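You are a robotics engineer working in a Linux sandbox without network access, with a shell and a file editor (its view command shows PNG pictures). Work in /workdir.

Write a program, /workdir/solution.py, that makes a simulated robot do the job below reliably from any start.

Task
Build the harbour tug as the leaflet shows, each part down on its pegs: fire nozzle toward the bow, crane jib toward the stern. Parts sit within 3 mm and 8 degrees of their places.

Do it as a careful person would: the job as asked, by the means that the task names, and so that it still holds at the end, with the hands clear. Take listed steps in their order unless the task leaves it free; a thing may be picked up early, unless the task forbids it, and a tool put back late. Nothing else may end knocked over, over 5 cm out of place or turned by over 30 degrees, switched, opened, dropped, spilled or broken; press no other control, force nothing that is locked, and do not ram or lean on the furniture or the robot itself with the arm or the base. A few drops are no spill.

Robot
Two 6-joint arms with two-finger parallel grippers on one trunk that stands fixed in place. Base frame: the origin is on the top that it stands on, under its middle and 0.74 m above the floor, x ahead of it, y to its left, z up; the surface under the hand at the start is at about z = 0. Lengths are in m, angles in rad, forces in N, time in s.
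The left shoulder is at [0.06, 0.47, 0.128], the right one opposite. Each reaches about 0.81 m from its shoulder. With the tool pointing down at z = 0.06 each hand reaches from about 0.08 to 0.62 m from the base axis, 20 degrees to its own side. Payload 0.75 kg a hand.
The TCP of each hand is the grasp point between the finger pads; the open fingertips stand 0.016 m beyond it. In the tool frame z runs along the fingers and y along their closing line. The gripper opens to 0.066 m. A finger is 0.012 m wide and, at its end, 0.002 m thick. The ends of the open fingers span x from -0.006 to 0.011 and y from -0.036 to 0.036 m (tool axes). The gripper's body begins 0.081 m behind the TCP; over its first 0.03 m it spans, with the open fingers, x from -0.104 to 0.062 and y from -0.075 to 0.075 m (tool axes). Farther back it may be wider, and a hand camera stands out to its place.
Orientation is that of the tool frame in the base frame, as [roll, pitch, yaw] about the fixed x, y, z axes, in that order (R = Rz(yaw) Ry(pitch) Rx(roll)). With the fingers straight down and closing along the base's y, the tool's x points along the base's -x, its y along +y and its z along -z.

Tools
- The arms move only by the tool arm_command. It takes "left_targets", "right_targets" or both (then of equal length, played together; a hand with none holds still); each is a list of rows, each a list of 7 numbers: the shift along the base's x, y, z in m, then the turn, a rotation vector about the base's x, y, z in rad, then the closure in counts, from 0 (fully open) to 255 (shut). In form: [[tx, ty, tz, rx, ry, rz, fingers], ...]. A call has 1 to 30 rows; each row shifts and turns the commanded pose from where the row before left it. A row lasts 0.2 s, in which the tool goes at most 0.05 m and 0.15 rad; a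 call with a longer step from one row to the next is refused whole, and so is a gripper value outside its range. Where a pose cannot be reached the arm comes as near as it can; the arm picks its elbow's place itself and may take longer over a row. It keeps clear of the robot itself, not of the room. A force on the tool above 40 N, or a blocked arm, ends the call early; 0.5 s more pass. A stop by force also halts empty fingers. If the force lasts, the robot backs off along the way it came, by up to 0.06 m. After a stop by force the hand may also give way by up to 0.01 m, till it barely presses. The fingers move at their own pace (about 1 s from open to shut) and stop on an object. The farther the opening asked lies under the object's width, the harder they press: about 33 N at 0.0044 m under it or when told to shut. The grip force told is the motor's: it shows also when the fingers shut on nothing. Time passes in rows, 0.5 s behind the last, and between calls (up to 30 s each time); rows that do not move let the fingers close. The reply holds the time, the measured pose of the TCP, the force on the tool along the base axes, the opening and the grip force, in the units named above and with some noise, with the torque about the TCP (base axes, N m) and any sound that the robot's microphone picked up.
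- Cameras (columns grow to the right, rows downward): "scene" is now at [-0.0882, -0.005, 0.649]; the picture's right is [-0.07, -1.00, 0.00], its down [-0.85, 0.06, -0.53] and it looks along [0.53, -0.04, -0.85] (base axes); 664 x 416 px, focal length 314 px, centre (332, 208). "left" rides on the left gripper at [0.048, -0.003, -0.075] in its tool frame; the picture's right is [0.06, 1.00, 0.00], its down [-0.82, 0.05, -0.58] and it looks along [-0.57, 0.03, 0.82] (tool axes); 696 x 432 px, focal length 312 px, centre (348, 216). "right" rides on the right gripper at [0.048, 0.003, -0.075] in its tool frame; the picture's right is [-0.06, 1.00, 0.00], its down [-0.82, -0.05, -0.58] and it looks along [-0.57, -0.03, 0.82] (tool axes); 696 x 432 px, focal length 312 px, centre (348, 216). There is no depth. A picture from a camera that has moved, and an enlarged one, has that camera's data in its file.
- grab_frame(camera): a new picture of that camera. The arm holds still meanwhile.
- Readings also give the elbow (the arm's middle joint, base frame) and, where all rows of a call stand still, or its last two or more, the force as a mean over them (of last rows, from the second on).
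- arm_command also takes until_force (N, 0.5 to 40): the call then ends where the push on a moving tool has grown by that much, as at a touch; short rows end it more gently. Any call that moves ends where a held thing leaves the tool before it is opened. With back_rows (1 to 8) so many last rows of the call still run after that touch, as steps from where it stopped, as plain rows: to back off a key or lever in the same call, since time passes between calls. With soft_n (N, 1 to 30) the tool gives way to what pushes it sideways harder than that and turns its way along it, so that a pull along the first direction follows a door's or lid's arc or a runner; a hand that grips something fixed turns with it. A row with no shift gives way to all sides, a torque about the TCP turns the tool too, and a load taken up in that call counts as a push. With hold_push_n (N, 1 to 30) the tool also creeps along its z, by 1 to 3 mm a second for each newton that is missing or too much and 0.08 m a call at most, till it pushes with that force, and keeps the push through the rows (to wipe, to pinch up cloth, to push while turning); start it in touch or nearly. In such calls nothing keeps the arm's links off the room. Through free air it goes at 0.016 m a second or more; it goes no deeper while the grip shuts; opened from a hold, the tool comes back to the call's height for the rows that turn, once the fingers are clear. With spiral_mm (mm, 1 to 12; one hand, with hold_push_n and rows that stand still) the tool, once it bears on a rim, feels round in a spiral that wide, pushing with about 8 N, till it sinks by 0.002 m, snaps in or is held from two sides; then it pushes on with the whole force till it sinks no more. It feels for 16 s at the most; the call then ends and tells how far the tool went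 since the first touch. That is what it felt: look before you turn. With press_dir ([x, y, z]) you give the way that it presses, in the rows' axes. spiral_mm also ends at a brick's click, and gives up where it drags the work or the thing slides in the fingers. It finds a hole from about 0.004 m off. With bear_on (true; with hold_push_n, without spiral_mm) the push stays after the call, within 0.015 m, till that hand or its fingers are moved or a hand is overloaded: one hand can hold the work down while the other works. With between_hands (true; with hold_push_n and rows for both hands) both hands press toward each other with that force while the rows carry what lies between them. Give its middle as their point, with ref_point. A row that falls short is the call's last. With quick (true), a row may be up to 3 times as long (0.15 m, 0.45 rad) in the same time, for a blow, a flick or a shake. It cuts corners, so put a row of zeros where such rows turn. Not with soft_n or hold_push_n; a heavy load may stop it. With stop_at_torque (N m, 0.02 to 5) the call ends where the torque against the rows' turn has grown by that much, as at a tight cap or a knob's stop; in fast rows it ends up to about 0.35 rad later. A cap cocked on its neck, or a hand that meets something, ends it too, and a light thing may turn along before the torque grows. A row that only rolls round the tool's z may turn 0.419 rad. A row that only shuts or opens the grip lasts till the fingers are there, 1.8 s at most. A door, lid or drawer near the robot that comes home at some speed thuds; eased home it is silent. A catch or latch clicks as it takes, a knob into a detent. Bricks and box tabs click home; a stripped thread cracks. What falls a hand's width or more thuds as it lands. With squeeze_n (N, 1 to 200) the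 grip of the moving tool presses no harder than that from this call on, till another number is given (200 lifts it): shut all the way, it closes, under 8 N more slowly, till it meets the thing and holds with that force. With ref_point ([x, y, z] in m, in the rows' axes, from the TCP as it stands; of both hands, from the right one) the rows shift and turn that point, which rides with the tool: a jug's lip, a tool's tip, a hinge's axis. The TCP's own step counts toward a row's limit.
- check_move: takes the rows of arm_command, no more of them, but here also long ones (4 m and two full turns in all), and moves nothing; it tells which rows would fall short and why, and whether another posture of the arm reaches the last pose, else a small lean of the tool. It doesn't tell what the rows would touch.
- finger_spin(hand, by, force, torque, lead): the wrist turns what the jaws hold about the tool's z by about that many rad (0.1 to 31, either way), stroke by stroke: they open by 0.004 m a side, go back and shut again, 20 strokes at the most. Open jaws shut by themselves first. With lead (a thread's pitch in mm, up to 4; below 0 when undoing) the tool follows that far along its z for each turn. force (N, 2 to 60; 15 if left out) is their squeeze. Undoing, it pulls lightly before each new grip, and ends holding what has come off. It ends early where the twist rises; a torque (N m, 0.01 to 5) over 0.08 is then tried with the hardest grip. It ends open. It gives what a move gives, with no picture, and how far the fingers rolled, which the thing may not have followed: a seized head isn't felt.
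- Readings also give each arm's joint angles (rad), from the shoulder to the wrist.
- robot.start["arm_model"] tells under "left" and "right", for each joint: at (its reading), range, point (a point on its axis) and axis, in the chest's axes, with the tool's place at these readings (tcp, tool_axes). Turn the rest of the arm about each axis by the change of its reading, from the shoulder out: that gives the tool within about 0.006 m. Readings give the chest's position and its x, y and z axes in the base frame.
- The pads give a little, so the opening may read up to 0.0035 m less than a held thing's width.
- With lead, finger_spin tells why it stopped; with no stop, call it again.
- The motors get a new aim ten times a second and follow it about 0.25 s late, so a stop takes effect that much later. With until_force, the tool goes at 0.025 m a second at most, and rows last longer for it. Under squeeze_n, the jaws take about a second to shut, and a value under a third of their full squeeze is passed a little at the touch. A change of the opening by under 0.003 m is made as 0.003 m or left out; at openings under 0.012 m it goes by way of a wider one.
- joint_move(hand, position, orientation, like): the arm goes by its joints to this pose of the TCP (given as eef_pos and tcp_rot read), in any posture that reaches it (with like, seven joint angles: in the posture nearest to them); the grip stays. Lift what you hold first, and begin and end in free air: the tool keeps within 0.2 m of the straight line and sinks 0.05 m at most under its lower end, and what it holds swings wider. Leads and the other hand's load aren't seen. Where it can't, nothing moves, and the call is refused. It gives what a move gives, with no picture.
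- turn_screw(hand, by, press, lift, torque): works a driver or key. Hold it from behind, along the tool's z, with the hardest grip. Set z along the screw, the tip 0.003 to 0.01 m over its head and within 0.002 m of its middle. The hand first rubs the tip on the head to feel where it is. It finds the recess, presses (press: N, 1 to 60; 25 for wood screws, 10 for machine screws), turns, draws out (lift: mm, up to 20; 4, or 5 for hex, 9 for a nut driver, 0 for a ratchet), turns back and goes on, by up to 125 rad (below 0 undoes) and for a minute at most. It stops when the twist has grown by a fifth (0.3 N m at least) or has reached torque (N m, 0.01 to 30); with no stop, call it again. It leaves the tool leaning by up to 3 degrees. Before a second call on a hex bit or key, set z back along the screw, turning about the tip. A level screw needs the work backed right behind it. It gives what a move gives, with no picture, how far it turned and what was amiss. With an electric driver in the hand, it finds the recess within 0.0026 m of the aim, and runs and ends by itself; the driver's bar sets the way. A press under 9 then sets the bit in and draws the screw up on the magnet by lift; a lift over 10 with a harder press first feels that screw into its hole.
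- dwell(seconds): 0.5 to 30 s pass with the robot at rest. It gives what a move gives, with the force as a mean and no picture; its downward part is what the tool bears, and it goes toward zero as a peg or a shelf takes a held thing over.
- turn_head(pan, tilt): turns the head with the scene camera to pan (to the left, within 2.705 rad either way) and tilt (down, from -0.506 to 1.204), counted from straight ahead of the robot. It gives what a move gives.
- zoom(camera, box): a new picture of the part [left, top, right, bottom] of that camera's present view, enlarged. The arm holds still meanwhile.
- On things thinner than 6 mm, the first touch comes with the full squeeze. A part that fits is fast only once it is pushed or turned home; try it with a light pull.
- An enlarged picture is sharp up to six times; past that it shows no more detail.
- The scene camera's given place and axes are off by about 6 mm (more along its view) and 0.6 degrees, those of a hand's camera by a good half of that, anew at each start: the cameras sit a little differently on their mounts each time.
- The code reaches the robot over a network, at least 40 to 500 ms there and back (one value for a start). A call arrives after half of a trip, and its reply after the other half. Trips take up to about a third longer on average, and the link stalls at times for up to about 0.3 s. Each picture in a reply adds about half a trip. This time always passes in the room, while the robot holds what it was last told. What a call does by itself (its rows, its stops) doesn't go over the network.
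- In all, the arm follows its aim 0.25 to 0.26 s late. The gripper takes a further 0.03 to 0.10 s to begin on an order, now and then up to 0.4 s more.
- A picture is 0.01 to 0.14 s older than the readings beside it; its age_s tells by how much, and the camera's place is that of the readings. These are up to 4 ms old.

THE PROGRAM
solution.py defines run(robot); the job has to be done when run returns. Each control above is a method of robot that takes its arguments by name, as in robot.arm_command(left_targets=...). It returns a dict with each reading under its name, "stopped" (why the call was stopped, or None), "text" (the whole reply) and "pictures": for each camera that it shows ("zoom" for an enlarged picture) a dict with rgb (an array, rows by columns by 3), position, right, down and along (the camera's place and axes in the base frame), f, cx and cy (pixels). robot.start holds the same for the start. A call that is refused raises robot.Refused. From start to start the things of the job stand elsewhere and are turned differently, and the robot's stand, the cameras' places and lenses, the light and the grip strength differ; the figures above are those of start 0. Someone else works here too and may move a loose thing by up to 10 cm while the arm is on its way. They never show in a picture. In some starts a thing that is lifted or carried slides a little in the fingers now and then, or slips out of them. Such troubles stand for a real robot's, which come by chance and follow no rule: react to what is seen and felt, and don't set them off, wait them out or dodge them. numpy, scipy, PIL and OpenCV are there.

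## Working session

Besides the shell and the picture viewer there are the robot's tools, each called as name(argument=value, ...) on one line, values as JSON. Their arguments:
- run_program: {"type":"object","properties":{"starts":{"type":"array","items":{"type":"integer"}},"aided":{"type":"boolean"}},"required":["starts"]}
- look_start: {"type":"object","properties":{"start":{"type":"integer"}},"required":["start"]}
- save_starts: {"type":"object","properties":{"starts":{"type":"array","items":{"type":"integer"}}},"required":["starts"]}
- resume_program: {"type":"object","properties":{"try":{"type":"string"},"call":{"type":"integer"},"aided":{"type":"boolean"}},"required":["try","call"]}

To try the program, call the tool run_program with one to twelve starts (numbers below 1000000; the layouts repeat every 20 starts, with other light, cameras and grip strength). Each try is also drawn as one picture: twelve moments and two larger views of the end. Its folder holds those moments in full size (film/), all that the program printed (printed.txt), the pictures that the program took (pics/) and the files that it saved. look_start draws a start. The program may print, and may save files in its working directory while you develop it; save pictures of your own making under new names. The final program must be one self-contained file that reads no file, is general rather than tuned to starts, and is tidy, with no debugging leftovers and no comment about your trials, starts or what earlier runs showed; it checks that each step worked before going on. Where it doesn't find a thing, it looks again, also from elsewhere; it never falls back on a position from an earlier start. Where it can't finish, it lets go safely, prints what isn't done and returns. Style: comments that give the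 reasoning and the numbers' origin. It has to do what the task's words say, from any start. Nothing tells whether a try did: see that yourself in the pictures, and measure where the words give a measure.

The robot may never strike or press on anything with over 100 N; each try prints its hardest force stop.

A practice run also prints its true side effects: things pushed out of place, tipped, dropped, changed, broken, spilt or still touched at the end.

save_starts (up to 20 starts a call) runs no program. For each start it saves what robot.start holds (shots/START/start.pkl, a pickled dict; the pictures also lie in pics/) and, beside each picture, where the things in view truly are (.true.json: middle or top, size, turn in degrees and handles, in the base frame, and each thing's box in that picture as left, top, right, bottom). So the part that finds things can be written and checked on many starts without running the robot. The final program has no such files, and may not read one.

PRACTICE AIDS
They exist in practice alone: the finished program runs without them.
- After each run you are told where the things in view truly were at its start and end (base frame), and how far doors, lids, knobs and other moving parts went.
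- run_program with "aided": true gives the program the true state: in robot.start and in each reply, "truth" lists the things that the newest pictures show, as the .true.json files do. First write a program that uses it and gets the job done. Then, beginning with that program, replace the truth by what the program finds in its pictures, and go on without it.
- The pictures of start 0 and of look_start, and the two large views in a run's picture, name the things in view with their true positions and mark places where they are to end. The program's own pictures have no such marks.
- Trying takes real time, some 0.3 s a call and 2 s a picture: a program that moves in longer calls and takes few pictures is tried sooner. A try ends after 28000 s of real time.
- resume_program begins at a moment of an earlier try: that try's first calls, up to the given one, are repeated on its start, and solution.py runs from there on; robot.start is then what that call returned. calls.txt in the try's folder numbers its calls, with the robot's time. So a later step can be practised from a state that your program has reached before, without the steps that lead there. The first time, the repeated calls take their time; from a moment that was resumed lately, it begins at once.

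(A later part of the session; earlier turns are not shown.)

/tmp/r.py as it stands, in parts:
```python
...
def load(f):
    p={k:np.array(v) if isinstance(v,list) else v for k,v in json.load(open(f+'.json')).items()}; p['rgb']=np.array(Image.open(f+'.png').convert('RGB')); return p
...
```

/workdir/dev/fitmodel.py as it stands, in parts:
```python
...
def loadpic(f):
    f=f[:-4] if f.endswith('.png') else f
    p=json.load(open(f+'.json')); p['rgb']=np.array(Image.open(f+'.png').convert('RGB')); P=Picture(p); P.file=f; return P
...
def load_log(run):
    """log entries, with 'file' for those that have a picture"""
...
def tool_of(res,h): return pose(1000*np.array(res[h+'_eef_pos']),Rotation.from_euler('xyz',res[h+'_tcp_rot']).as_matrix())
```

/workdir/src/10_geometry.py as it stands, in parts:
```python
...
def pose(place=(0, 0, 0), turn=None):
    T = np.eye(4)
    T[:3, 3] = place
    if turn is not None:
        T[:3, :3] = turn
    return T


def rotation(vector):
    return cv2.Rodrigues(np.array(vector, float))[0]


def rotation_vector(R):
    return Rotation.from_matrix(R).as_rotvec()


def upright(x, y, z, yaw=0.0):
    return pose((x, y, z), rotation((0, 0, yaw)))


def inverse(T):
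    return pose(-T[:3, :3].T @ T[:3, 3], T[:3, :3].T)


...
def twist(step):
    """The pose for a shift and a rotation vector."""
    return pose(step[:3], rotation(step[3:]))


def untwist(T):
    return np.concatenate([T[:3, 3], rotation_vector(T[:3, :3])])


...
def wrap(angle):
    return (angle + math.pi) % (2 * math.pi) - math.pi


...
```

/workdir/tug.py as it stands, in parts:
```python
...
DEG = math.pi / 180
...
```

```bash
cd /workdir/dev; cat > an1.py <<'EOF'
from fitmodel import *
np.set_printoptions(suppress=True,linewidth=170,precision=2)
V=pickle.load(open('views3.pkl','rb'))
W=upright(249,-117,66,-92*DEG)
off={'left':np.array([1.9,-4.4,2.8]),'right':np.array([3.0,0.7,0.9])}
rows=[]
for v in V:
    h=v['hand']; Tr=tool_of(v['last'],h); pic=loadpic(v['files'][0])
    cam_tool=inverse(pic.read)@Tr@pose(off[h]-[1.5,0,0])
    true=W@inverse(v['T'])@cam_tool
    v['true']=true; v['Tr']=Tr
    d=np.r_[true[:3,3]-Tr[:3,3],rotation_vector(true[:3,:3]@Tr[:3,:3].T)/DEG]
    if v['tag'][0]=='hull': print(h[0],Tr[:3,3].round(0),'%4.0f'%(v['tag'][3]/DEG),d,'%.2f'%v['q'],np.sqrt(np.diag(v['C']))[:3].round(2))
S=[v for v in V if v['tag'][0]=='step']
c=np.zeros(6); 
for k,v in enumerate(S):
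    ax,s=v['tag'][1:]; c[ax]+=s*(2 if ax<3 else 0.015/DEG)
    f=lambda T:np.r_[T[:3,3]-[250,-120,125],rotation_vector(T[:3,:3]@np.diag([-1,1,-1.]))/DEG]
    if k%20<17 and ax!=2 or k%20 in(0,1,2,3,4,5,6,7,8,9,10) and ax==2: print(ax,'%5.1f'%c[ax],f(v['Tr']),f(v['true'])-f(v['Tr']),np.array(v['last']['right_force']))
EOF
python3 an1.py
```

```text
r [ 265. -197.   96.] -174 [-1.87 -3.07  0.27 -0.04  1.26  2.72] 0.66 [0.02 0.05 0.05]
r [288.   1. 153.]   83 [-0.39 -2.    0.2  -0.24  1.18  3.17] 0.68 [0.03 0.09 0.34]
r [256.   9. 164.] -179 [-1.05 -3.67  0.42 -0.28  1.33  3.19] 0.66 [0.01 0.03 0.06]
r [ 291. -116.  124.]  -28 [ 0.74 -2.88  0.08 -0.19  1.3   2.88] 0.67 [0.02 0.02 0.09]
r [ 194. -240.  163.]   53 [-0.47 -1.91  0.16 -0.14  1.17  2.92] 0.68 [0.03 0.04 0.07]
r [ 262. -162.  194.]  173 [-2.03 -2.86  0.2  -0.07  1.26  3.  ] 0.68 [0.02 0.02 0.04]
r [272. -82. 162.]  -40 [ 0.56 -3.2   0.14 -0.3   1.25  3.01] 0.68 [0.02 0.02 0.05]
r [206. -57. 141.]  -68 [ 0.72 -4.14  0.33 -0.53  1.27  2.93] 0.65 [0.01 0.03 0.04]
r [246.  -5. 186.]  -51 [ 0.89 -3.91  0.07 -0.53  1.14  3.17] 0.64 [0.02 0.03 0.07]
r [ 258. -180.  152.]  -58 [ 0.21 -3.31  0.24 -0.14  1.38  2.87] 0.66 [0.04 0.06 0.24]
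r [235.  -7. 115.]   44 [ 0.62 -2.3   0.47 -0.44  1.16  2.95] 0.69 [0.01 0.05 0.14]
r [201. -21. 164.]  -94 [ 0.4  -4.7   0.15 -0.54  1.31  3.04] 0.63 [0.03 0.04 0.06]
r [243. -37. 116.] -161 [-0.97 -4.    0.54 -0.31  1.29  2.91] 0.65 [0.01 0.02 0.06]
r [ 237. -219.  103.]   29 [-0.07 -1.87  0.31 -0.11  1.17  2.76] 0.56 [0.02 0.04 0.03]
r [225. -75. 114.]  159 [-1.43 -3.3   0.25 -0.28  1.18  2.87] 0.69 [0.01 0.02 0.06]
r [ 234. -247.  158.]  154 [-2.04 -2.23  0.47  0.03  1.35  2.9 ] 0.56 [0.02 0.04 0.09]
r [242.  14. 142.]  -27 [ 1.27 -3.57  0.04 -0.48  1.17  3.08] 0.61 [0.01 0.03 0.08]
r [264.  28. 187.]  -14 [ 1.1  -3.28  0.17 -0.45  1.07  3.36] 0.64 [0.02 0.03 0.06]
r [ 280. -126.  142.]  103 [-1.2  -1.81  0.4  -0.01  1.18  2.89] 0.71 [0.02 0.02 0.06]
r [239. -55. 164.]  156 [-1.5  -3.11  0.29 -0.24  1.25  3.03] 0.66 [0.01 0.03 0.08]
l [248. -13. 172.]  152 [-0.05  0.54  1.14 -0.66  0.78 -1.63] 0.63 [0.01 0.04 0.09]
l [222.  31. 130.]  155 [ 1.37 -6.06  1.69  5.02  2.19 -1.07] 0.37 [0.03 0.12 0.4 ]
l [196.  59. 149.] -170 [-0.11  0.5   1.33 -0.7   0.68 -1.53] 0.62 [0.07 0.09 0.14]
l [230.  15. 189.]   22 [-0.27  0.43  1.13  0.07  0.71 -1.6 ] 0.54 [0.02 0.05 0.09]
l [221. -12. 181.]  -99 [ 0.02  0.98  1.43 -0.48  0.2  -1.62] 0.56 [0.02 0.03 0.06]
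l [206.  -7. 141.]   19 [-0.3   0.42  1.32  0.09  0.67 -1.58] 0.58 [0.02 0.06 0.09]
l [287.  35. 112.]  -31 [-0.82  0.64  0.94 -0.09  0.25 -1.53] 0.56 [0.02 0.05 0.08]
l [288.  44. 176.]  -47 [-0.57  0.81  1.16 -0.2   0.24 -1.63] 0.53 [0.03 0.06 0.09]
l [257.  39. 170.] -128 [-0.33  0.77  1.33 -0.74  0.23 -1.54] 0.51 [0.04 0.06 0.09]
l [240.  76.  88.]  -49 [-0.8   0.47  1.05 -0.23  0.21 -1.5 ] 0.54 [0.15 0.09 0.08]
l [199.  52. 114.]   73 [-0.5  -0.01  1.18  0.04  0.95 -1.47] 0.64 [0.02 0.1  0.46]
l [234.  17. 141.]  172 [-0.2   0.2   1.26 -0.69  0.75 -1.54] 0.62 [0.01 0.03 0.06]
l [281.  -2. 118.]  131 [-0.14  0.3   1.3  -0.58  0.87 -1.53] 0.66 [0.01 0.08 0.17]
l [295.  27. 117.]  178 [-0.3   0.44  1.31 -0.8   0.69 -1.5 ] 0.56 [0.02 0.09 0.15]
l [225. -22. 180.]  112 [-0.07  0.34  1.51 -0.44  0.95 -1.61] 0.60 [0.03 0.05 0.23]
0   2.0 [  0.2   -1.1  -10.3   -1.52   0.8    0.1 ] [ 0.68 -2.61  0.21 -0.31  1.11  2.82] [ 1.4  4.4 -0.9]
0   4.0 [  1.6   -1.9  -10.5   -1.52   0.8    0.1 ] [ 0.53 -2.7   0.27 -0.29  1.13  2.82] [ 0.7  1.  -1.5]
0   6.0 [  2.8   -2.5  -10.    -1.41   0.8    0.1 ] [ 0.52 -2.57  0.12 -0.29  1.13  2.84] [ 0.2  1.1 -1.9]
0   8.0 [ 4.6  -3.4  -9.9  -1.41  0.8   0.22] [ 0.57 -2.74  0.34 -0.29  1.14  2.83] [-1.2 -3.1 -3.1]
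0  10.0 [ 6.4  -2.5  -8.3  -1.12  0.63  0.21] [ 0.68 -2.8   0.17 -0.27  1.14  2.84] [-2.6 -4.2 -2.8]
0   8.0 [ 6.7  -2.4  -8.   -1.12  0.63  0.21] [ 0.69 -2.77  0.26 -0.26  1.13  2.85] [-0.7 -1.5 -0.4]
0   6.0 [ 5.2  -1.4  -8.2  -1.12  0.63  0.21] [ 0.5  -2.76 -0.12 -0.27  1.19  2.84] [ 0.4  2.9 -0.1]
0   4.0 [ 3.1  -0.6  -8.1  -1.12  0.63  0.21] [ 0.61 -2.6  -0.02 -0.28  1.18  2.84] [3.5 5.  0.2]
0   2.0 [ 1.5  -1.   -9.1  -1.29  0.69  0.1 ] [ 0.53 -2.72  0.04 -0.29  1.11  2.83] [4.2 6.8 0.4]
0   0.0 [-0.4  -1.2  -9.8  -1.52  0.8   0.1 ] [ 0.69 -2.67  0.05 -0.31  1.11  2.82] [5.1 8.2 1.1]
0  -2.0 [ -2.4   -0.9  -10.6   -1.53   0.8    0.22] [ 0.56 -2.62  0.   -0.31  1.13  2.82] [5.2 8.1 0.1]
0  -4.0 [-4.8  -1.3  -9.9  -1.53  0.8   0.22] [ 0.94 -2.54  0.32 -0.31  1.13  2.85] [ 4.2  8.  -0.1]
0  -6.0 [ -6.    -0.5  -10.2   -1.53   0.8    0.22] [ 0.33 -2.62  0.21 -0.31  1.12  2.83] [4.3 7.6 0.9]
0  -8.0 [ -7.    -0.3  -10.    -1.41   0.8    0.22] [ 0.52 -2.74  0.21 -0.33  1.13  2.83] [3.6 7.  0.4]
0 -10.0 [-8.9   0.6  -9.9  -1.41  0.68  0.21] [ 0.49 -2.8   0.31 -0.31  1.11  2.85] [4.5 6.6 0.1]
0  -8.0 [ -9.     0.4  -10.    -1.41   0.68   0.21] [ 0.5  -2.84  0.36 -0.32  1.1   2.84] [4.2 7.1 0.6]
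0  -6.0 [-7.6  -0.5  -9.9  -1.41  0.8   0.22] [ 0.41 -2.68 -0.13 -0.32  1.15  2.83] [ 2.   3.9 -0.5]
1   2.0 [-2.3  -0.8  -7.8  -1.07  0.63  0.1 ] [ 0.66 -2.55  0.16 -0.3   1.14  2.84] [-2.9 -5.  -3.3]
1   4.0 [-1.8   0.4  -6.1  -0.78  0.4   0.09] [ 0.5  -2.73  0.22 -0.33  1.12  2.83] [-2.9 -6.7 -1.3]
1   6.0 [-1.6   2.8  -6.4  -0.78  0.4   0.21] [ 0.44 -2.69 -0.02 -0.33  1.08  2.85] [-3.4 -7.  -2.2]
1   8.0 [-1.1   4.3  -6.3  -0.78  0.4   0.21] [ 0.57 -2.83  0.19 -0.34  1.04  2.8 ] [-3.1 -6.3 -2.1]
1  10.0 [-1.3   6.7  -6.   -0.78  0.4   0.21] [ 0.83 -2.48 -0.02 -0.34  1.14  2.83] [-4.5 -6.5 -2.2]
1   8.0 [-1.3   6.8  -5.9  -0.78  0.4   0.21] [ 0.75 -2.53 -0.04 -0.33  1.12  2.83] [-1.3 -2.3 -2. ]
1   6.0 [-1.3   6.7  -6.   -0.78  0.4   0.21] [ 0.84 -2.45 -0.   -0.34  1.12  2.83] [1.4 4.7 0.9]
1   4.0 [-1.5   4.2  -8.4  -1.18  0.63  0.21] [ 0.6  -2.73  0.09 -0.32  1.14  2.84] [3.  5.4 0.9]
1   2.0 [ -2.     2.4  -10.1   -1.53   0.8    0.22] [ 0.68 -2.81  0.15 -0.31  1.12  2.84] [4.3 7.5 0.7]
1   0.0 [ -2.4    0.5  -11.2   -1.58   0.8    0.22] [ 0.44 -2.64  0.19 -0.32  1.11  2.83] [4.5 7.8 1. ]
1  -2.0 [ -1.3   -1.5  -10.9   -1.52   0.8    0.16] [ 0.59 -2.7   0.25 -0.3   1.12  2.82] [3.8 8.8 0.5]
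1  -4.0 [ -2.    -3.5  -11.3   -1.52   0.8    0.16] [ 0.55 -2.77  0.3  -0.33  1.11  2.85] [ 3.9  8.3 -0.2]
1  -6.0 [ -0.4   -5.4  -11.1   -1.52   0.8    0.16] [ 0.54 -2.69  0.21 -0.29  1.09  2.81] [4.7 7.9 0.6]
1  -8.0 [ -1.8   -8.1  -11.6   -1.52   0.8    0.16] [ 0.51 -2.71  0.28 -0.29  1.12  2.83] [4.2 8.2 0.5]
1 -10.0 [ -1.1   -9.1  -11.    -1.52   0.8    0.16] [ 0.53 -2.66  0.48 -0.29  1.08  2.82] [4.8 8.7 1.3]
1  -8.0 [ -1.1   -9.2  -11.    -1.52   0.8    0.16] [ 0.51 -2.64  0.44 -0.3   1.1   2.83] [ 1.7  5.6 -1.6]
1  -6.0 [ -1.1   -9.2  -10.9   -1.52   0.8    0.16] [ 0.48 -2.63  0.46 -0.3   1.06  2.82] [ 0.3  0.4 -3.5]
2   2.0 [-0.5  -3.9  -5.5  -0.89  0.51  0.1 ] [ 0.63 -2.74  0.2  -0.32  1.1   2.82] [-3.1 -5.6 -1.4]
2   4.0 [-1.7  -4.   -4.8  -1.12  0.51  0.1 ] [ 0.63 -2.67  0.26 -0.31  1.11  2.85] [-2.6 -5.  -3.6]
2   6.0 [-1.6  -3.6  -3.6  -1.12  0.63  0.1 ] [ 0.73 -2.54 -0.02 -0.32  1.12  2.85] [-2.1 -5.3 -2.6]
2   8.0 [-1.3  -3.3  -1.9  -1.18  0.63  0.1 ] [ 0.66 -2.6   0.25 -0.3   1.14  2.86] [-2.4 -4.3 -3.7]
2  10.0 [-1.4  -3.7  -0.8  -1.3   0.69  0.16] [ 0.46 -2.64 -0.22 -0.32  1.17  2.86] [-2.2 -3.2 -3.2]
2   8.0 [-1.   -2.9   0.1  -1.18  0.57  0.1 ] [ 0.51 -2.59  0.09 -0.3   1.16  2.85] [0.  0.  0.7]
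2   6.0 [-0.7  -2.4   0.   -1.01  0.51  0.1 ] [ 0.63 -2.68  0.02 -0.31  1.13  2.84] [0.7 0.8 1.7]
2   4.0 [-0.2  -1.7  -0.1  -0.84  0.4   0.09] [ 0.59 -2.76  0.12 -0.32  1.08  2.83] [0.9 0.8 2.9]
2   2.0 [ 0.   -0.7  -0.2  -0.49  0.23  0.09] [ 0.44 -2.67 -0.16 -0.33  1.06  2.85] [0.2 0.8 3.2]
2   0.0 [ 0.1  -0.9  -1.2  -0.49  0.23  0.09] [ 0.72 -2.78  0.11 -0.33  1.12  2.83] [0.2 2.  3.4]
2  -2.0 [-0.1  -0.9  -3.2  -0.38  0.23  0.09] [ 0.67 -2.44  0.06 -0.3   1.11  2.84] [1.1 1.4 2.9]
5   0.9 [ -1.8   -3.3  -10.6   -1.18   0.79   0.73] [ 0.59 -2.74  0.48 -0.28  1.11  2.85] [-1.1 -4.  -2.6]
5   1.7 [ -1.7   -3.2  -10.5   -1.19   0.79   1.53] [ 0.55 -2.59  0.36 -0.29  1.12  2.83] [ 0.9  2.2 -0.3]
5   2.6 [-1.9  -3.6  -9.6  -1.43  0.89  2.39] [ 0.73 -2.69  0.09 -0.27  1.1   2.84] [-2.2 -4.8 -2.7]
5   3.4 [-1.5  -3.1  -9.4  -1.2   0.77  3.19] [ 0.68 -2.74  0.21 -0.27  1.12  2.82] [1.6 2.1 0.1]
5   4.3 [-1.4  -3.   -9.3  -1.1   0.93  4.23] [ 0.72 -2.55  0.12 -0.26  1.06  2.81] [-0.1  0.1 -0.5]
5   3.4 [-1.   -2.9  -8.9  -1.2   0.65  3.59] [ 0.35 -2.58  0.24 -0.28  1.1   2.82] [-3.2 -4.4 -2.3]
5   2.6 [-1.3  -3.   -8.8  -1.2   0.89  2.91] [ 0.55 -2.73  0.33 -0.28  1.08  2.84] [ 0.6 -1.3 -0.1]
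5   1.7 [-0.7  -3.2  -8.6  -1.31  0.67  1.82] [ 0.54 -2.77  0.23 -0.3   1.09  2.85] [ 0.8 -0.1 -1. ]
5   0.9 [-1.1  -3.   -8.5  -1.19  0.79  0.9 ] [ 0.51 -2.61  0.26 -0.29  1.11  2.82] [-1.4 -3.6 -2.9]
5   0.0 [-1.   -2.9  -8.4  -1.18  0.69 -0.08] [ 0.59 -2.62  0.26 -0.3   1.1   2.81] [-2.3 -3.  -1.4]
5  -0.9 [-1.   -2.8  -8.3  -1.18  0.69 -0.49] [ 0.35 -2.76  0.04 -0.32  1.11  2.83] [-1.6 -2.7 -0.7]
5  -1.7 [-1.   -2.8  -8.3  -1.17  0.7  -1.4 ] [ 0.64 -2.77  0.3  -0.31  1.18  2.82] [-1.6 -2.8 -2.1]
5  -2.6 [-1.   -2.7  -8.2  -1.17  0.71 -2.26] [ 0.66 -2.76  0.3  -0.31  1.12  2.86] [-1.7 -2.6 -2.4]
5  -3.4 [-0.9  -2.4  -8.1  -1.22  0.67 -3.29] [ 0.68 -2.67  0.19 -0.33  1.15  2.84] [-1.8 -3.8 -2.5]
5  -4.3 [-0.9  -2.3  -8.   -1.16  0.67 -4.21] [ 0.68 -2.74  0.17 -0.36  1.16  2.83] [-2.1 -3.  -2.5]
5  -3.4 [-0.9  -2.3  -7.9  -1.16  0.61 -3.92] [ 0.53 -2.81  0.18 -0.34  1.13  2.82] [-2.2 -2.8 -2.3]
5  -2.6 [-0.9  -2.2  -7.8  -1.16  0.6  -3.01] [ 0.6  -2.86  0.21 -0.32  1.2   2.79] [-1.6 -2.8 -2.1]
```

```bash
cd /workdir/dev; cat > kin.py <<'EOF'
from fitmodel import *
L1,L2,L3=305.8,300.0,199.7
def ik(T,h):
    """waist, upper-arm elevation, forearm elevation rel, roll, pitch, roll"""
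    sh=np.array([60,470 if h=='left' else -470,128.])
    w=T[:3,3]-L3*T[:3,2]-sh; q1=math.atan2(w[1],w[0]); r=math.hypot(w[0],w[1]); d=np.linalg.norm(w)
    bend=math.acos(np.clip((d*d-L1*L1-L2*L2)/(2*L1*L2),-1,1))
    q2=math.pi/2-math.atan2(w[2],r)-math.atan2(L2*math.sin(bend),L1+L2*math.cos(bend))
    R=(rotation((0,0,q1))@rotation((0,q2+bend,0))).T@T[:3,:3]
    a,b,c=Rotation.from_matrix(R).as_euler('ZYZ')
    return np.array([q1,q2,bend,a,b,c])
EOF
cat > an2.py <<'EOF'
from kin import *
np.set_printoptions(suppress=True,linewidth=170,precision=1)
L=load_log('006')
for e in L:
    if e['name']=='joint_move' and e['res']:
        h=e['kw']['hand']; C=pose(1000*np.array(e['kw']['position']),Rotation.from_euler('xyz',e['kw']['orientation']).as_matrix())
        if e['tag'] and e['tag'][0]=='hull' and e['n']%4==0: print(h[0],(ik(C,h)*1000).round(0),1000*wrap(ik(C,h)-ik(tool_of(e['res'],h),h)),np.array(e['res'][h+'_joint angles'])*1000)
        q0=ik(C,h)
    if e['name']=='arm_command' and e['tag'] and e['tag'][0]=='step':
        r=np.array(e['kw']['right_targets'][0]); C=pose(C[:3,3]+1000*r[:3],rotation(r[3:6])@C[:3,:3])
        qc=ik(C,'right'); qm=ik(tool_of(e['res'],'right'),'right')
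        if e['tag'][1]<2 or e['tag'][1]==2 and e['n']%4<2: print(e['tag'][1],1000*(qc-q0),1000*(qm-q0),1000*(qc-qm))
EOF
python3 an2.py
```

```text
0 [-4.4  3.  -4.2  0.   1.2 -4.4] [-1.5 26.4 -0.7 -0.5  4.3 -3.1] [ -2.9 -23.4  -3.5   0.5  -3.2  -1.3]
0 [-8.8  6.  -8.4 -0.   2.4 -8.8] [-5.5 26.6 -0.2 -0.6  3.7 -7.1] [ -3.3 -20.5  -8.2   0.6  -1.3  -1.7]
0 [-13.1   9.1 -12.7   0.    3.6 -13.1] [ -9.3  25.1   0.1   0.3   3.1 -11.2] [ -3.8 -16.  -12.7  -0.3   0.5  -2. ]
0 [-17.5  12.2 -17.   -0.    4.8 -17.5] [-14.3  25.3  -0.5   0.1   3.5 -18.1] [ -3.2 -13.1 -16.4  -0.1   1.3   0.6]
0 [-21.8  15.3 -21.3   0.    6.1 -21.8] [-17.   25.2  -6.1  -0.2   3.4 -20.7] [ -4.8  -9.9 -15.2   0.2   2.7  -1.1]
0 [-17.5  12.2 -17.   -0.    4.8 -17.5] [-17.5  25.6  -7.8  -0.2   4.6 -21.2] [  0.  -13.4  -9.2   0.2   0.2   3.7]
0 [-13.1   9.1 -12.7   0.    3.6 -13.1] [-13.1  26.2  -7.9  -0.1   4.2 -16.8] [ -0.1 -17.1  -4.7   0.1  -0.6   3.6]
0 [-8.8  6.  -8.4 -0.   2.4 -8.8] [ -7.6  25.1  -6.7   0.1   4.1 -11.3] [ -1.2 -19.1  -1.7  -0.1  -1.7   2.5]
0 [-4.4  3.  -4.2  0.   1.2 -4.4] [-4.3 24.6 -2.4 -0.4  3.4 -5.9] [ -0.1 -21.6  -1.7   0.4  -2.2   1.5]
0 [0. 0. 0. 0. 0. 0.] [-0.3 24.7 -0.1 -0.5  5.4 -2. ] [  0.3 -24.7   0.1   0.5  -5.4   2. ]
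0 [ 4.4 -3.   4.1 -0.  -1.2  4.4] [ 4.4 23.5  4.6 -0.4  2.   0.8] [  0.  -26.4  -0.4   0.4  -3.2   3.7]
0 [ 8.9 -5.9  8.2  0.  -2.3  8.9] [ 9.2 18.1  9.6 -0.2  2.3  5.5] [ -0.4 -24.   -1.4   0.2  -4.6   3.4]
0 [13.3 -8.9 12.3 -0.  -3.4 13.3] [12.8 18.9  9.6 -0.1  1.6  9.1] [  0.5 -27.7   2.6   0.1  -5.    4.3]
0 [ 17.8 -11.8  16.3   0.   -4.5  17.8] [14.8 16.7 12.   0.9 -0.4 10.7] [  3.  -28.4   4.3  -0.9  -4.1   7.1]
0 [ 22.3 -14.6  20.2   0.   -5.6  22.3] [20.9 15.7 12.9 -0.7 -1.3 17.4] [  1.4 -30.4   7.3   0.7  -4.3   4.9]
0 [ 17.8 -11.8  16.3   0.   -4.5  17.8] [20.9 15.2 14.1 -0.7 -1.9 17.4] [ -3.1 -26.9   2.1   0.7  -2.6   0.4]
0 [13.3 -8.9 12.3 -0.  -3.4 13.3] [15.9 15.2 13.8  1.  -0.6 11.8] [ -2.5 -24.   -1.5  -1.   -2.8   1.5]
0 [ 8.9 -5.9  8.2  0.  -2.3  8.9] [12.2 14.4 14.8 -1.  -1.9  8.7] [ -3.3 -20.3  -6.6   1.   -0.4   0.1]
0 [ 4.4 -3.   4.1 -0.  -1.2  4.4] [ 8.6 14.5 14.3 -1.1 -1.5  5.2] [ -4.2 -17.5 -10.1   1.1   0.3  -0.8]
0 [0. 0. 0. 0. 0. 0.] [ 4.4 15.1 12.1 -1.2  0.2  3.1] [ -4.4 -15.1 -12.1   1.2  -0.2  -3.1]
1 [ 2.4  5.5 -7.7 -0.   2.2  2.4] [ 3.7 15.7  5.6  0.9  0.4  1.8] [ -1.3 -10.1 -13.2  -0.9   1.8   0.6]
1 [  4.7  11.  -15.4   0.    4.4   4.7] [ 4.6 14.   1.8 -0.3 -0.6  3.1] [  0.1  -3.  -17.2   0.3   4.9   1.7]
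1 [  7.1  16.6 -23.2   0.    6.6   7.1] [ 7.  21.2 -7.3 -0.3  1.3  3.4] [  0.1  -4.6 -15.9   0.3   5.3   3.6]
1 [  9.4  22.2 -31.   -0.    8.8   9.4] [  7.7  26.  -14.4  -0.3   3.7   4.1] [  1.8  -3.8 -16.6   0.3   5.2   5.3]
1 [ 11.7  27.7 -38.9   0.   11.1  11.7] [ 10.9  32.  -24.   -0.2   7.2   7.3] [  0.9  -4.3 -14.9   0.2   3.9   4.4]
1 [  9.4  22.2 -31.   -0.    8.8   9.4] [ 11.   32.2 -24.6  -0.2   7.7   7.4] [ -1.6 -10.1  -6.4   0.2   1.2   2. ]
1 [  7.1  16.6 -23.2   0.    6.6   7.1] [ 10.9  32.  -24.   -0.2   7.2   7.3] [ -3.8 -15.4   0.8   0.2  -0.7  -0.2]
1 [  4.7  11.  -15.4   0.    4.4   4.7] [  8.3  32.3 -15.8  -0.1   6.9   4.6] [ -3.6 -21.3   0.4   0.1  -2.5   0.1]
1 [ 2.4  5.5 -7.7 -0.   2.2  2.4] [  7.4  32.6 -10.1  -0.3   7.6   3.7] [ -5.  -27.    2.5   0.3  -5.5  -1.3]
1 [0. 0. 0. 0. 0. 0.] [ 6.3 28.5 -0.4 -0.8  2.9  2.8] [ -6.3 -28.5   0.4   0.8  -2.9  -2.8]
1 [-2.4 -5.5  7.6 -0.  -2.1 -2.4] [ 1.3 23.7  5.2 -0.4  1.1 -1.4] [ -3.7 -29.3   2.4   0.4  -3.2  -1.1]
1 [ -4.8 -11.   15.2   0.   -4.2  -4.8] [ 0.5 17.7 15.2 -0.5 -2.8 -2.2] [ -5.3 -28.7   0.    0.5  -1.4  -2.7]
1 [ -7.3 -16.5  22.7  -0.   -6.3  -7.3] [-5.3 14.7 18.7 -0.7 -3.3 -7.9] [ -1.9 -31.1   4.    0.7  -2.9   0.6]
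1 [ -9.8 -21.9  30.2   0.   -8.3  -9.8] [-5.5  5.8 32.9 -0.7 -8.7 -8.1] [ -4.2 -27.7  -2.7   0.7   0.4  -1.7]
1 [-12.2 -27.4  37.7  -0.  -10.3 -12.2] [ -8.3   3.5  34.   -0.7  -7.5 -10.8] [ -4.  -30.9   3.6   0.7  -2.8  -1.4]
1 [ -9.8 -21.9  30.2   0.   -8.3  -9.8] [ -8.4   3.2  34.4  -0.8  -7.6 -11. ] [ -1.3 -25.2  -4.2   0.8  -0.7   1.2]
1 [ -7.3 -16.5  22.7  -0.   -6.3  -7.3] [ -8.4   3.1  34.2  -0.8  -7.3 -11. ] [  1.1 -19.6 -11.5   0.8   1.    3.7]
1 [ -4.8 -11.   15.2   0.   -4.2  -4.8] [-6.4  1.8 33.9 -1.5 -8.3 -9.7] [  1.6 -12.8 -18.7   1.5   4.1   4.8]
1 [-2.4 -5.5  7.6 -0.  -2.1 -2.4] [-5.7  2.5 21.4  0.4 -6.  -7.5] [  3.3  -8.  -13.8  -0.4   3.8   5.1]
1 [0. 0. 0. 0. 0. 0.] [-3.3  4.2 17.  -0.9 -5.  -4.7] [  3.3  -4.2 -17.    0.9   5.    4.7]
2 [ 0.  -1.9 -4.3 -0.   6.2  0. ] [-3.8  5.3 12.   0.4  0.7 -5.6] [  3.8  -7.2 -16.3  -0.4   5.5   5.6]
2 [  0.   -5.6 -13.1  -0.   18.7   0. ] [-0.9  5.3  5.3  0.3 11.8 -2.7] [  0.9 -10.9 -18.4  -0.3   6.9   2.7]
2 [  0.   -9.1 -22.1   0.   31.2   0. ] [-1.2  4.6 -3.3 -0.3 24.3 -3.8] [  1.2 -13.7 -18.7   0.3   6.9   3.8]
2 [  0.   -5.6 -13.1  -0.   18.7   0. ] [-1.1  4.7 -6.5 -0.6 21.5 -2.6] [  1.1 -10.3  -6.6   0.6  -2.8   2.6]
2 [ 0.  -1.9 -4.3 -0.   6.2  0. ] [-0.5  4.2 -5.1 -0.6 10.4 -2. ] [ 0.5 -6.1  0.8  0.6 -4.1  2. ]
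2 [ 0.   1.9  4.3 -0.  -6.2  0. ] [-1.   5.3  3.8  0.4 -1.4 -2.8] [ 1.  -3.4  0.5 -0.4 -4.8  2.8]
2 [  0.    5.9  12.7   0.  -18.6   0. ] [ -1.    9.3  14.4   0.4 -16.   -4.8] [ 1.  -3.3 -1.7 -0.4 -2.7  4.8]
2 [  0.   10.1  20.9   0.  -31.    0. ] [ -1.9  15.6  17.8   0.4 -25.7  -3.6] [ 1.9 -5.5  3.2 -0.4 -5.3  3.6]
2 [  0.    5.9  12.7   0.  -18.6   0. ] [ -1.   15.6  19.6  -0.7 -23.5  -2.4] [ 1.  -9.6 -6.9  0.7  4.9  2.4]
2 [ 0.   1.9  4.3 -0.  -6.2  0. ] [ -1.4  16.5  18.1   0.3 -12.2  -3.2] [  1.4 -14.5 -13.8  -0.3   5.9   3.2]
l [-1211.   661.   819.     0.  1661. -1602.] [  3.3  -6.8 -13.5  -1.6   2.6  -6.2] [1215.  471.    0. 1031.    0. 1656. 1595.]
l [-1249.   769.   666.     0.  1707.   473.] [ -0.7  -6.4 -16.   -1.4   5.2   4. ] [1248.  579.    0.  876.    0. 1703. -469.]
l [-1276.   706.   873.     0.  1563. -1616.] [ -1.6 -34.1  -1.7  -0.5  -0.8  -4.9] [1274.  545.    0. 1068.    0. 1566. 1609.]
l [-1090.   686.  1005.     0.  1450.  -543.] [  0.3 -35.8   1.7  -2.   -5.9   6.9] [1091.  525.    0. 1201.   -2. 1456.  548.]
l [-1079.   646.   846.     0.  1649.  -259.] [  1.  -31.7 -19.5  -0.4   7.6   1.7] [1080.  482.    0. 1061.   -2. 1642.  258.]
l [-1143.   604.   951.     0.  1587.  1084.] [ -2.4 -32.5  -1.4  -0.5  -3.3   4.9] [ 1140.   442.     0.  1148.     0.  1592. -1079.]
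```

```bash
cd /workdir/dev; cat >> kin.py <<'EOF'
def fk(q,h):
    sh=np.array([60,470 if h=='left' else -470,128.])
    R1=rotation((0,0,q[0])); R2=R1@rotation((0,q[1],0)); R3=R2@rotation((0,q[2],0))
    R=R3@rotation((0,0,q[3]))@rotation((0,q[4],0))@rotation((0,0,q[5]))
    return pose(sh+L1*R2[:,2]+L2*R3[:,2]+L3*R[:,2],R)
EOF
cat > an3.py <<'EOF'
from kin import *
from scipy.optimize import least_squares
np.set_printoptions(suppress=True,linewidth=170,precision=2)
V=[v for v in pickle.load(open('views3.pkl','rb')) if v['tag'][0]=='hull' and v['q']>0.45]
off={'left':np.array([1.9,-4.4,2.8]),'right':np.array([3.0,0.7,0.9])}
for v in V:
    h=v['hand']; v['Tr']=tool_of(v['last'],h); v['qq']=ik(v['Tr'],h); v['mount']=inverse(v['Tr'])@loadpic(v['files'][0]).read
for h in off:
    m=np.array([untwist(inverse([u for u in V if u['hand']==h][0]['mount'])@v['mount']) for v in V if v['hand']==h]); print('mount scatter',m.std(0)*[1,1,1,1000,1000,1000])
def res(x,flex):
    W=upright(249+x[0],-117+x[1],66+x[3],-92*DEG+x[2]*DEG); out=[]
    for v in V:
        h=v['hand']; p=x[4:18] if h=='left' else x[18:32]; q=v['qq']+p[:6]*DEG
        q[1]+=p[12]*DEG*(np.sin(q[1])+0.6*np.sin(q[1]+q[2])); q[2]+=p[13]*DEG*np.sin(q[1]+q[2])
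        cam=fk(q,h)@twist(p[6:12]*[1,1,1,DEG,DEG,DEG])@pose(-(off[h]-[1.5,0,0]))@v['mount']
        d=untwist(inverse(cam)@W@inverse(v['T'])); out.append(d/[0.2,0.2,0.2,.06*DEG,.06*DEG,.06*DEG])
    pr=np.r_[.5,.5,.5,.3,np.tile([3]*6+[1,1,1,.3,.3,.3]+[flex]*2,2)]
    return np.r_[np.ravel(out),x/pr]
for flex in (1e-3,1):
    r=least_squares(res,np.zeros(32),args=(flex,)); print(r.x[:4],'\nL',r.x[4:18],'\nR',r.x[18:]); e=r.fun[:-32].reshape(-1,6)*[.2,.2,.2,.06,.06,.06]; print('rms',e.std(0),'max',np.abs(e).max(0))
EOF
python3 an3.py
```

```text
mount scatter [0.43 0.45 0.31 1.62 1.1  1.21]
mount scatter [0.48 0.38 0.32 1.74 1.09 0.9 ]
[-0.87  0.35 -0.29  0.05] 
L [ 0.23 -0.33  0.1  -0.61  0.14  2.09  0.2   0.05  1.04 -0.4  -0.09  0.02  0.    0.  ] 
R [-0.45 -0.01  0.08  0.91  0.76 -3.23 -1.09  0.33 -0.54  0.07 -0.06 -0.03  0.    0.  ]
rms [0.13 0.17 0.17 0.05 0.04 0.02] max [0.34 0.38 0.55 0.13 0.11 0.05]
[-1.05  0.22 -0.29  0.08] 
L [ 0.21 -0.37  0.25 -0.61  0.15  2.07  0.2   0.04  1.01 -0.4  -0.09  0.02  0.04 -0.17] 
R [-0.44 -0.12  0.18  0.91  0.81 -3.21 -1.09  0.33 -0.22  0.06 -0.06 -0.03  0.06 -0.1 ]
rms [0.13 0.16 0.16 0.05 0.04 0.02] max [0.3  0.39 0.49 0.14 0.11 0.05]
```

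```bash
cd /workdir/dev; cat > an4.py <<'EOF'
from kin import *
np.set_printoptions(suppress=True,linewidth=170,precision=1)
L=load_log('006'); V={v['n']:v for v in pickle.load(open('views3.pkl','rb'))}
ms=[inverse(tool_of(v['last'],'right'))@loadpic(v['files'][0]).read for v in V.values() if v['hand']=='right']
mount=ms[0]@twist(np.mean([untwist(inverse(ms[0])@m) for m in ms],0)); print(mount.round(3).tolist())
for i,e in enumerate(L):
    if e['name']=='joint_move' and e['res']:
        h=e['kw']['hand']; C=pose(1000*np.array(e['kw']['position']),Rotation.from_euler('xyz',e['kw']['orientation']).as_matrix()); q0=ik(C,h)
    if e['name']=='arm_command' and e['tag'] and e['tag'][0]=='step':
        r=np.array(e['kw']['right_targets'][0]); C=pose(C[:3,3]+1000*r[:3],rotation(r[3:6])@C[:3,:3])
        qc=ik(C,'right'); qm=ik(tool_of(e['res'],'right'),'right'); qp=ik(loadpic(L[i+1]['file']).read@inverse(mount),'right')
        if e['tag'][1]<2: print(e['tag'][1],1000*(qc-q0)[:3],'cmd-cam',1000*(qc-qp),'tcp-cam',1000*(qm-qp)[:3],(np.array(e['res']['right_joint angles'])*1000)[[0,1,3]]-[0,0,0],(1000*qm[:3]).round(1))
EOF
python3 an4.py
```

```text
[[-0.062, -0.816, -0.575, 47.512], [0.998, -0.05, -0.036, 3.054], [0.001, -0.576, 0.817, -74.051], [0.0, 0.0, 0.0, 1.0]]
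0 [-4.4  3.  -4.2] cmd-cam [ -2.4 -22.9  -4.2   0.1  -2.2  -0.5] tcp-cam [ 0.5  0.5 -0.8] [1072.  202. 1691.] [1071.9  399.5 1494.9]
0 [-8.8  6.  -8.4] cmd-cam [ -2.9 -20.4  -7.7   0.4  -1.3  -1.4] tcp-cam [0.4 0.1 0.6] [1068.  202. 1691.] [1067.9  399.6 1495.5]
0 [-13.1   9.1 -12.7] cmd-cam [ -3.2 -16.4 -12.2   0.1  -0.2  -1. ] tcp-cam [ 0.6 -0.4  0.6] [1063.  202. 1691.] [1064.1  398.2 1495.7]
0 [-17.5  12.2 -17. ] cmd-cam [ -3.3 -13.8 -15.7   0.1   1.7  -0.6] tcp-cam [-0.1 -0.7  0.7] [1059.  202. 1691.] [1059.2  398.4 1495.1]
0 [-21.8  15.3 -21.3] cmd-cam [ -5.1 -10.6 -14.2   0.3   2.2  -1.9] tcp-cam [-0.3 -0.7  1.1] [1056.  202. 1686.] [1056.4  398.3 1489.5]
0 [-17.5  12.2 -17. ] cmd-cam [ -0.2 -13.9  -9.2   0.3   0.9   2.9] tcp-cam [-0.2 -0.5  0. ] [1056.  202. 1684.] [1055.9  398.7 1487.9]
0 [-13.1   9.1 -12.7] cmd-cam [  0.3 -16.7  -3.8   0.7  -1.4   3.7] tcp-cam [0.3 0.5 0.9] [1059.  202. 1684.] [1060.4  399.3 1487.7]
0 [-8.8  6.  -8.4] cmd-cam [ -0.6 -18.9  -1.1   0.5  -1.8   2.3] tcp-cam [0.6 0.2 0.6] [1065.  202. 1684.] [1065.9  398.2 1488.9]
0 [-4.4  3.  -4.2] cmd-cam [  0.3 -22.3  -0.6   0.5  -3.3   2.4] tcp-cam [ 0.4 -0.7  1.2] [1068.  202. 1689.] [1069.1  397.7 1493.2]
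0 [0. 0. 0.] cmd-cam [  0.9 -24.   -1.    0.2  -4.2   3.5] tcp-cam [ 0.5  0.8 -1.1] [1072.  201. 1693.] [1073.1  397.8 1495.5]
0 [ 4.4 -3.   4.1] cmd-cam [  0.3 -26.3   0.    0.4  -4.1   3.6] tcp-cam [0.3 0.2 0.4] [1077.  201. 1696.] [1077.9  396.5 1500.2]
0 [ 8.9 -5.9  8.2] cmd-cam [ -0.4 -23.5  -3.5   0.2  -2.3   2.7] tcp-cam [-0.   0.5 -2.1] [1082.  195. 1702.] [1082.7  391.2 1505.3]
0 [13.3 -8.9 12.3] cmd-cam [  1.9 -26.9   1.6   0.5  -3.3   5.7] tcp-cam [ 1.4  0.8 -1. ] [1086.  195. 1703.] [1086.3  392.  1505.3]
0 [ 17.8 -11.8  16.3] cmd-cam [  2.8 -29.4   5.2   0.6  -4.1   6.4] tcp-cam [-0.3 -1.   0.9] [1089.  195. 1703.] [1088.2  389.8 1507.6]
0 [ 22.3 -14.6  20.2] cmd-cam [  2.2 -31.6   8.5   0.4  -5.3   5.4] tcp-cam [ 0.8 -1.3  1.2] [1094.  194. 1703.] [1094.4  388.8 1508.6]
0 [ 17.8 -11.8  16.3] cmd-cam [ -2.4 -28.6   3.9   0.4  -4.    0.8] tcp-cam [ 0.7 -1.7  1.8] [1094.  194. 1705.] [1094.4  388.2 1509.7]
0 [13.3 -8.9 12.3] cmd-cam [ -2.2 -24.1  -0.4   1.   -3.5   0.8] tcp-cam [ 0.3 -0.1  1.1] [1089.  192. 1705.] [1089.3  388.2 1509.4]
0 [ 8.9 -5.9  8.2] cmd-cam [ -3.4 -21.3  -5.1   0.6  -1.5  -0.3] tcp-cam [-0.1 -0.9  1.5] [1086.  192. 1705.] [1085.6  387.5 1510.5]
0 [ 4.4 -3.   4.1] cmd-cam [ -3.3 -18.   -8.8   0.5  -0.4   0. ] tcp-cam [ 0.8 -0.5  1.3] [1082.  192. 1705.] [1082.   387.6 1509.9]
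0 [0. 0. 0.] cmd-cam [ -4.  -15.3 -11.9   0.6   0.1  -1.8] tcp-cam [ 0.4 -0.2  0.2] [1077.  192. 1705.] [1077.9  388.2 1507.7]
1 [ 2.4  5.5 -7.7] cmd-cam [ -1.8  -9.2 -14.6   0.8   2.9   0.5] tcp-cam [-0.5  1.  -1.4] [1077.  192. 1698.] [1077.2  388.8 1501.2]
1 [  4.7  11.  -15.4] cmd-cam [  0.6  -4.5 -15.9   0.5   4.    2.9] tcp-cam [ 0.4 -1.6  1.3] [1079.  192. 1693.] [1078.1  387.1 1497.5]
1 [  7.1  16.6 -23.2] cmd-cam [  0.8  -5.2 -14.1   0.8   3.9   3.4] tcp-cam [ 0.7 -0.6  1.8] [1080.  199. 1684.] [1080.5  394.3 1488.4]
1 [  9.4  22.2 -31. ] cmd-cam [  2.   -4.6 -15.3   0.4   4.6   5.2] tcp-cam [ 0.2 -0.8  1.3] [1080.  202. 1677.] [1081.1  399.1 1481.3]
1 [ 11.7  27.7 -38.9] cmd-cam [  0.9  -4.1 -15.3   0.8   3.4   4.5] tcp-cam [ 0.1  0.2 -0.4] [1084.  209. 1669.] [1084.3  405.1 1471.7]
1 [  9.4  22.2 -31. ] cmd-cam [-1.3 -9.9 -6.7  0.8  0.8  2.3] tcp-cam [ 0.3  0.1 -0.2] [1084.  209. 1669.] [1084.4  405.3 1471.1]
1 [  7.1  16.6 -23.2] cmd-cam [ -3.7 -15.2   0.4   0.8  -1.2  -0.2] tcp-cam [ 0.1  0.2 -0.4] [1084.  209. 1669.] [1084.3  405.1 1471.7]
1 [  4.7  11.  -15.4] cmd-cam [ -3.5 -21.7   2.    0.8  -3.5  -0.7] tcp-cam [ 0.  -0.5  1.5] [1082.  209. 1676.] [1081.8  405.4 1479.8]
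1 [ 2.4  5.5 -7.7] cmd-cam [ -5.3 -27.    2.2   0.8  -4.2  -2.3] tcp-cam [-0.3  0.  -0.3] [1080.  209. 1682.] [1080.9  405.7 1485.5]
1 [0. 0. 0.] cmd-cam [ -5.8 -28.    0.1   0.6  -2.8  -2.8] tcp-cam [ 0.5  0.5 -0.3] [1080.  204. 1691.] [1079.8  401.6 1495.2]
1 [-2.4 -5.5  7.6] cmd-cam [ -3.3 -29.9   3.7   0.8  -4.2  -1.3] tcp-cam [ 0.4 -0.6  1.3] [1073.  201. 1696.] [1074.7  396.8 1500.8]
1 [ -4.8 -11.   15.2] cmd-cam [ -5.  -29.2  -0.2   0.7  -0.2  -3.3] tcp-cam [ 0.3 -0.5 -0.2] [1073.  195. 1707.] [1073.9  390.8 1510.8]
1 [ -7.3 -16.5  22.7] cmd-cam [ -1.8 -31.2   4.1   0.8  -3.    0. ] tcp-cam [ 0.2 -0.   0.1] [1068.  192. 1710.] [1068.1  387.8 1514.3]
1 [ -9.8 -21.9  30.2] cmd-cam [ -3.2 -29.4  -0.8   0.7  -0.3  -1.2] tcp-cam [ 1.1 -1.6  1.9] [1066.  185. 1723.] [1067.9  378.9 1528.6]
1 [-12.2 -27.4  37.7] cmd-cam [ -3.9 -31.    2.7   0.7  -1.5  -1.9] tcp-cam [ 0.  -0.1 -0.9] [1065.  180. 1726.] [1065.2  376.6 1529.7]
1 [ -9.8 -21.9  30.2] cmd-cam [ -1.3 -25.1  -5.    0.7   0.5   0.6] tcp-cam [ 0.   0.1 -0.8] [1065.  180. 1726.] [1065.   376.3 1530. ]
1 [ -7.3 -16.5  22.7] cmd-cam [  1.1 -19.3 -12.4   0.7   2.6   3.1] tcp-cam [ 0.   0.3 -1. ] [1065.  180. 1726.] [1065.   376.2 1529.8]
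1 [ -4.8 -11.   15.2] cmd-cam [  2.  -13.8 -17.5   0.8   4.1   4.3] tcp-cam [ 0.4 -1.   1.2] [1066.  180. 1724.] [1067.1  374.9 1529.5]
1 [-2.4 -5.5  7.6] cmd-cam [  2.7  -7.6 -14.6   0.7   4.8   4.8] tcp-cam [-0.6  0.4 -0.8] [1068.  180. 1714.] [1067.7  375.6 1517.1]
1 [0. 0. 0.] cmd-cam [  3.7  -4.8 -17.    0.9   5.9   5.8] tcp-cam [ 0.4 -0.6  0.1] [1070.  182. 1709.] [1070.2  377.2 1512.7]
```

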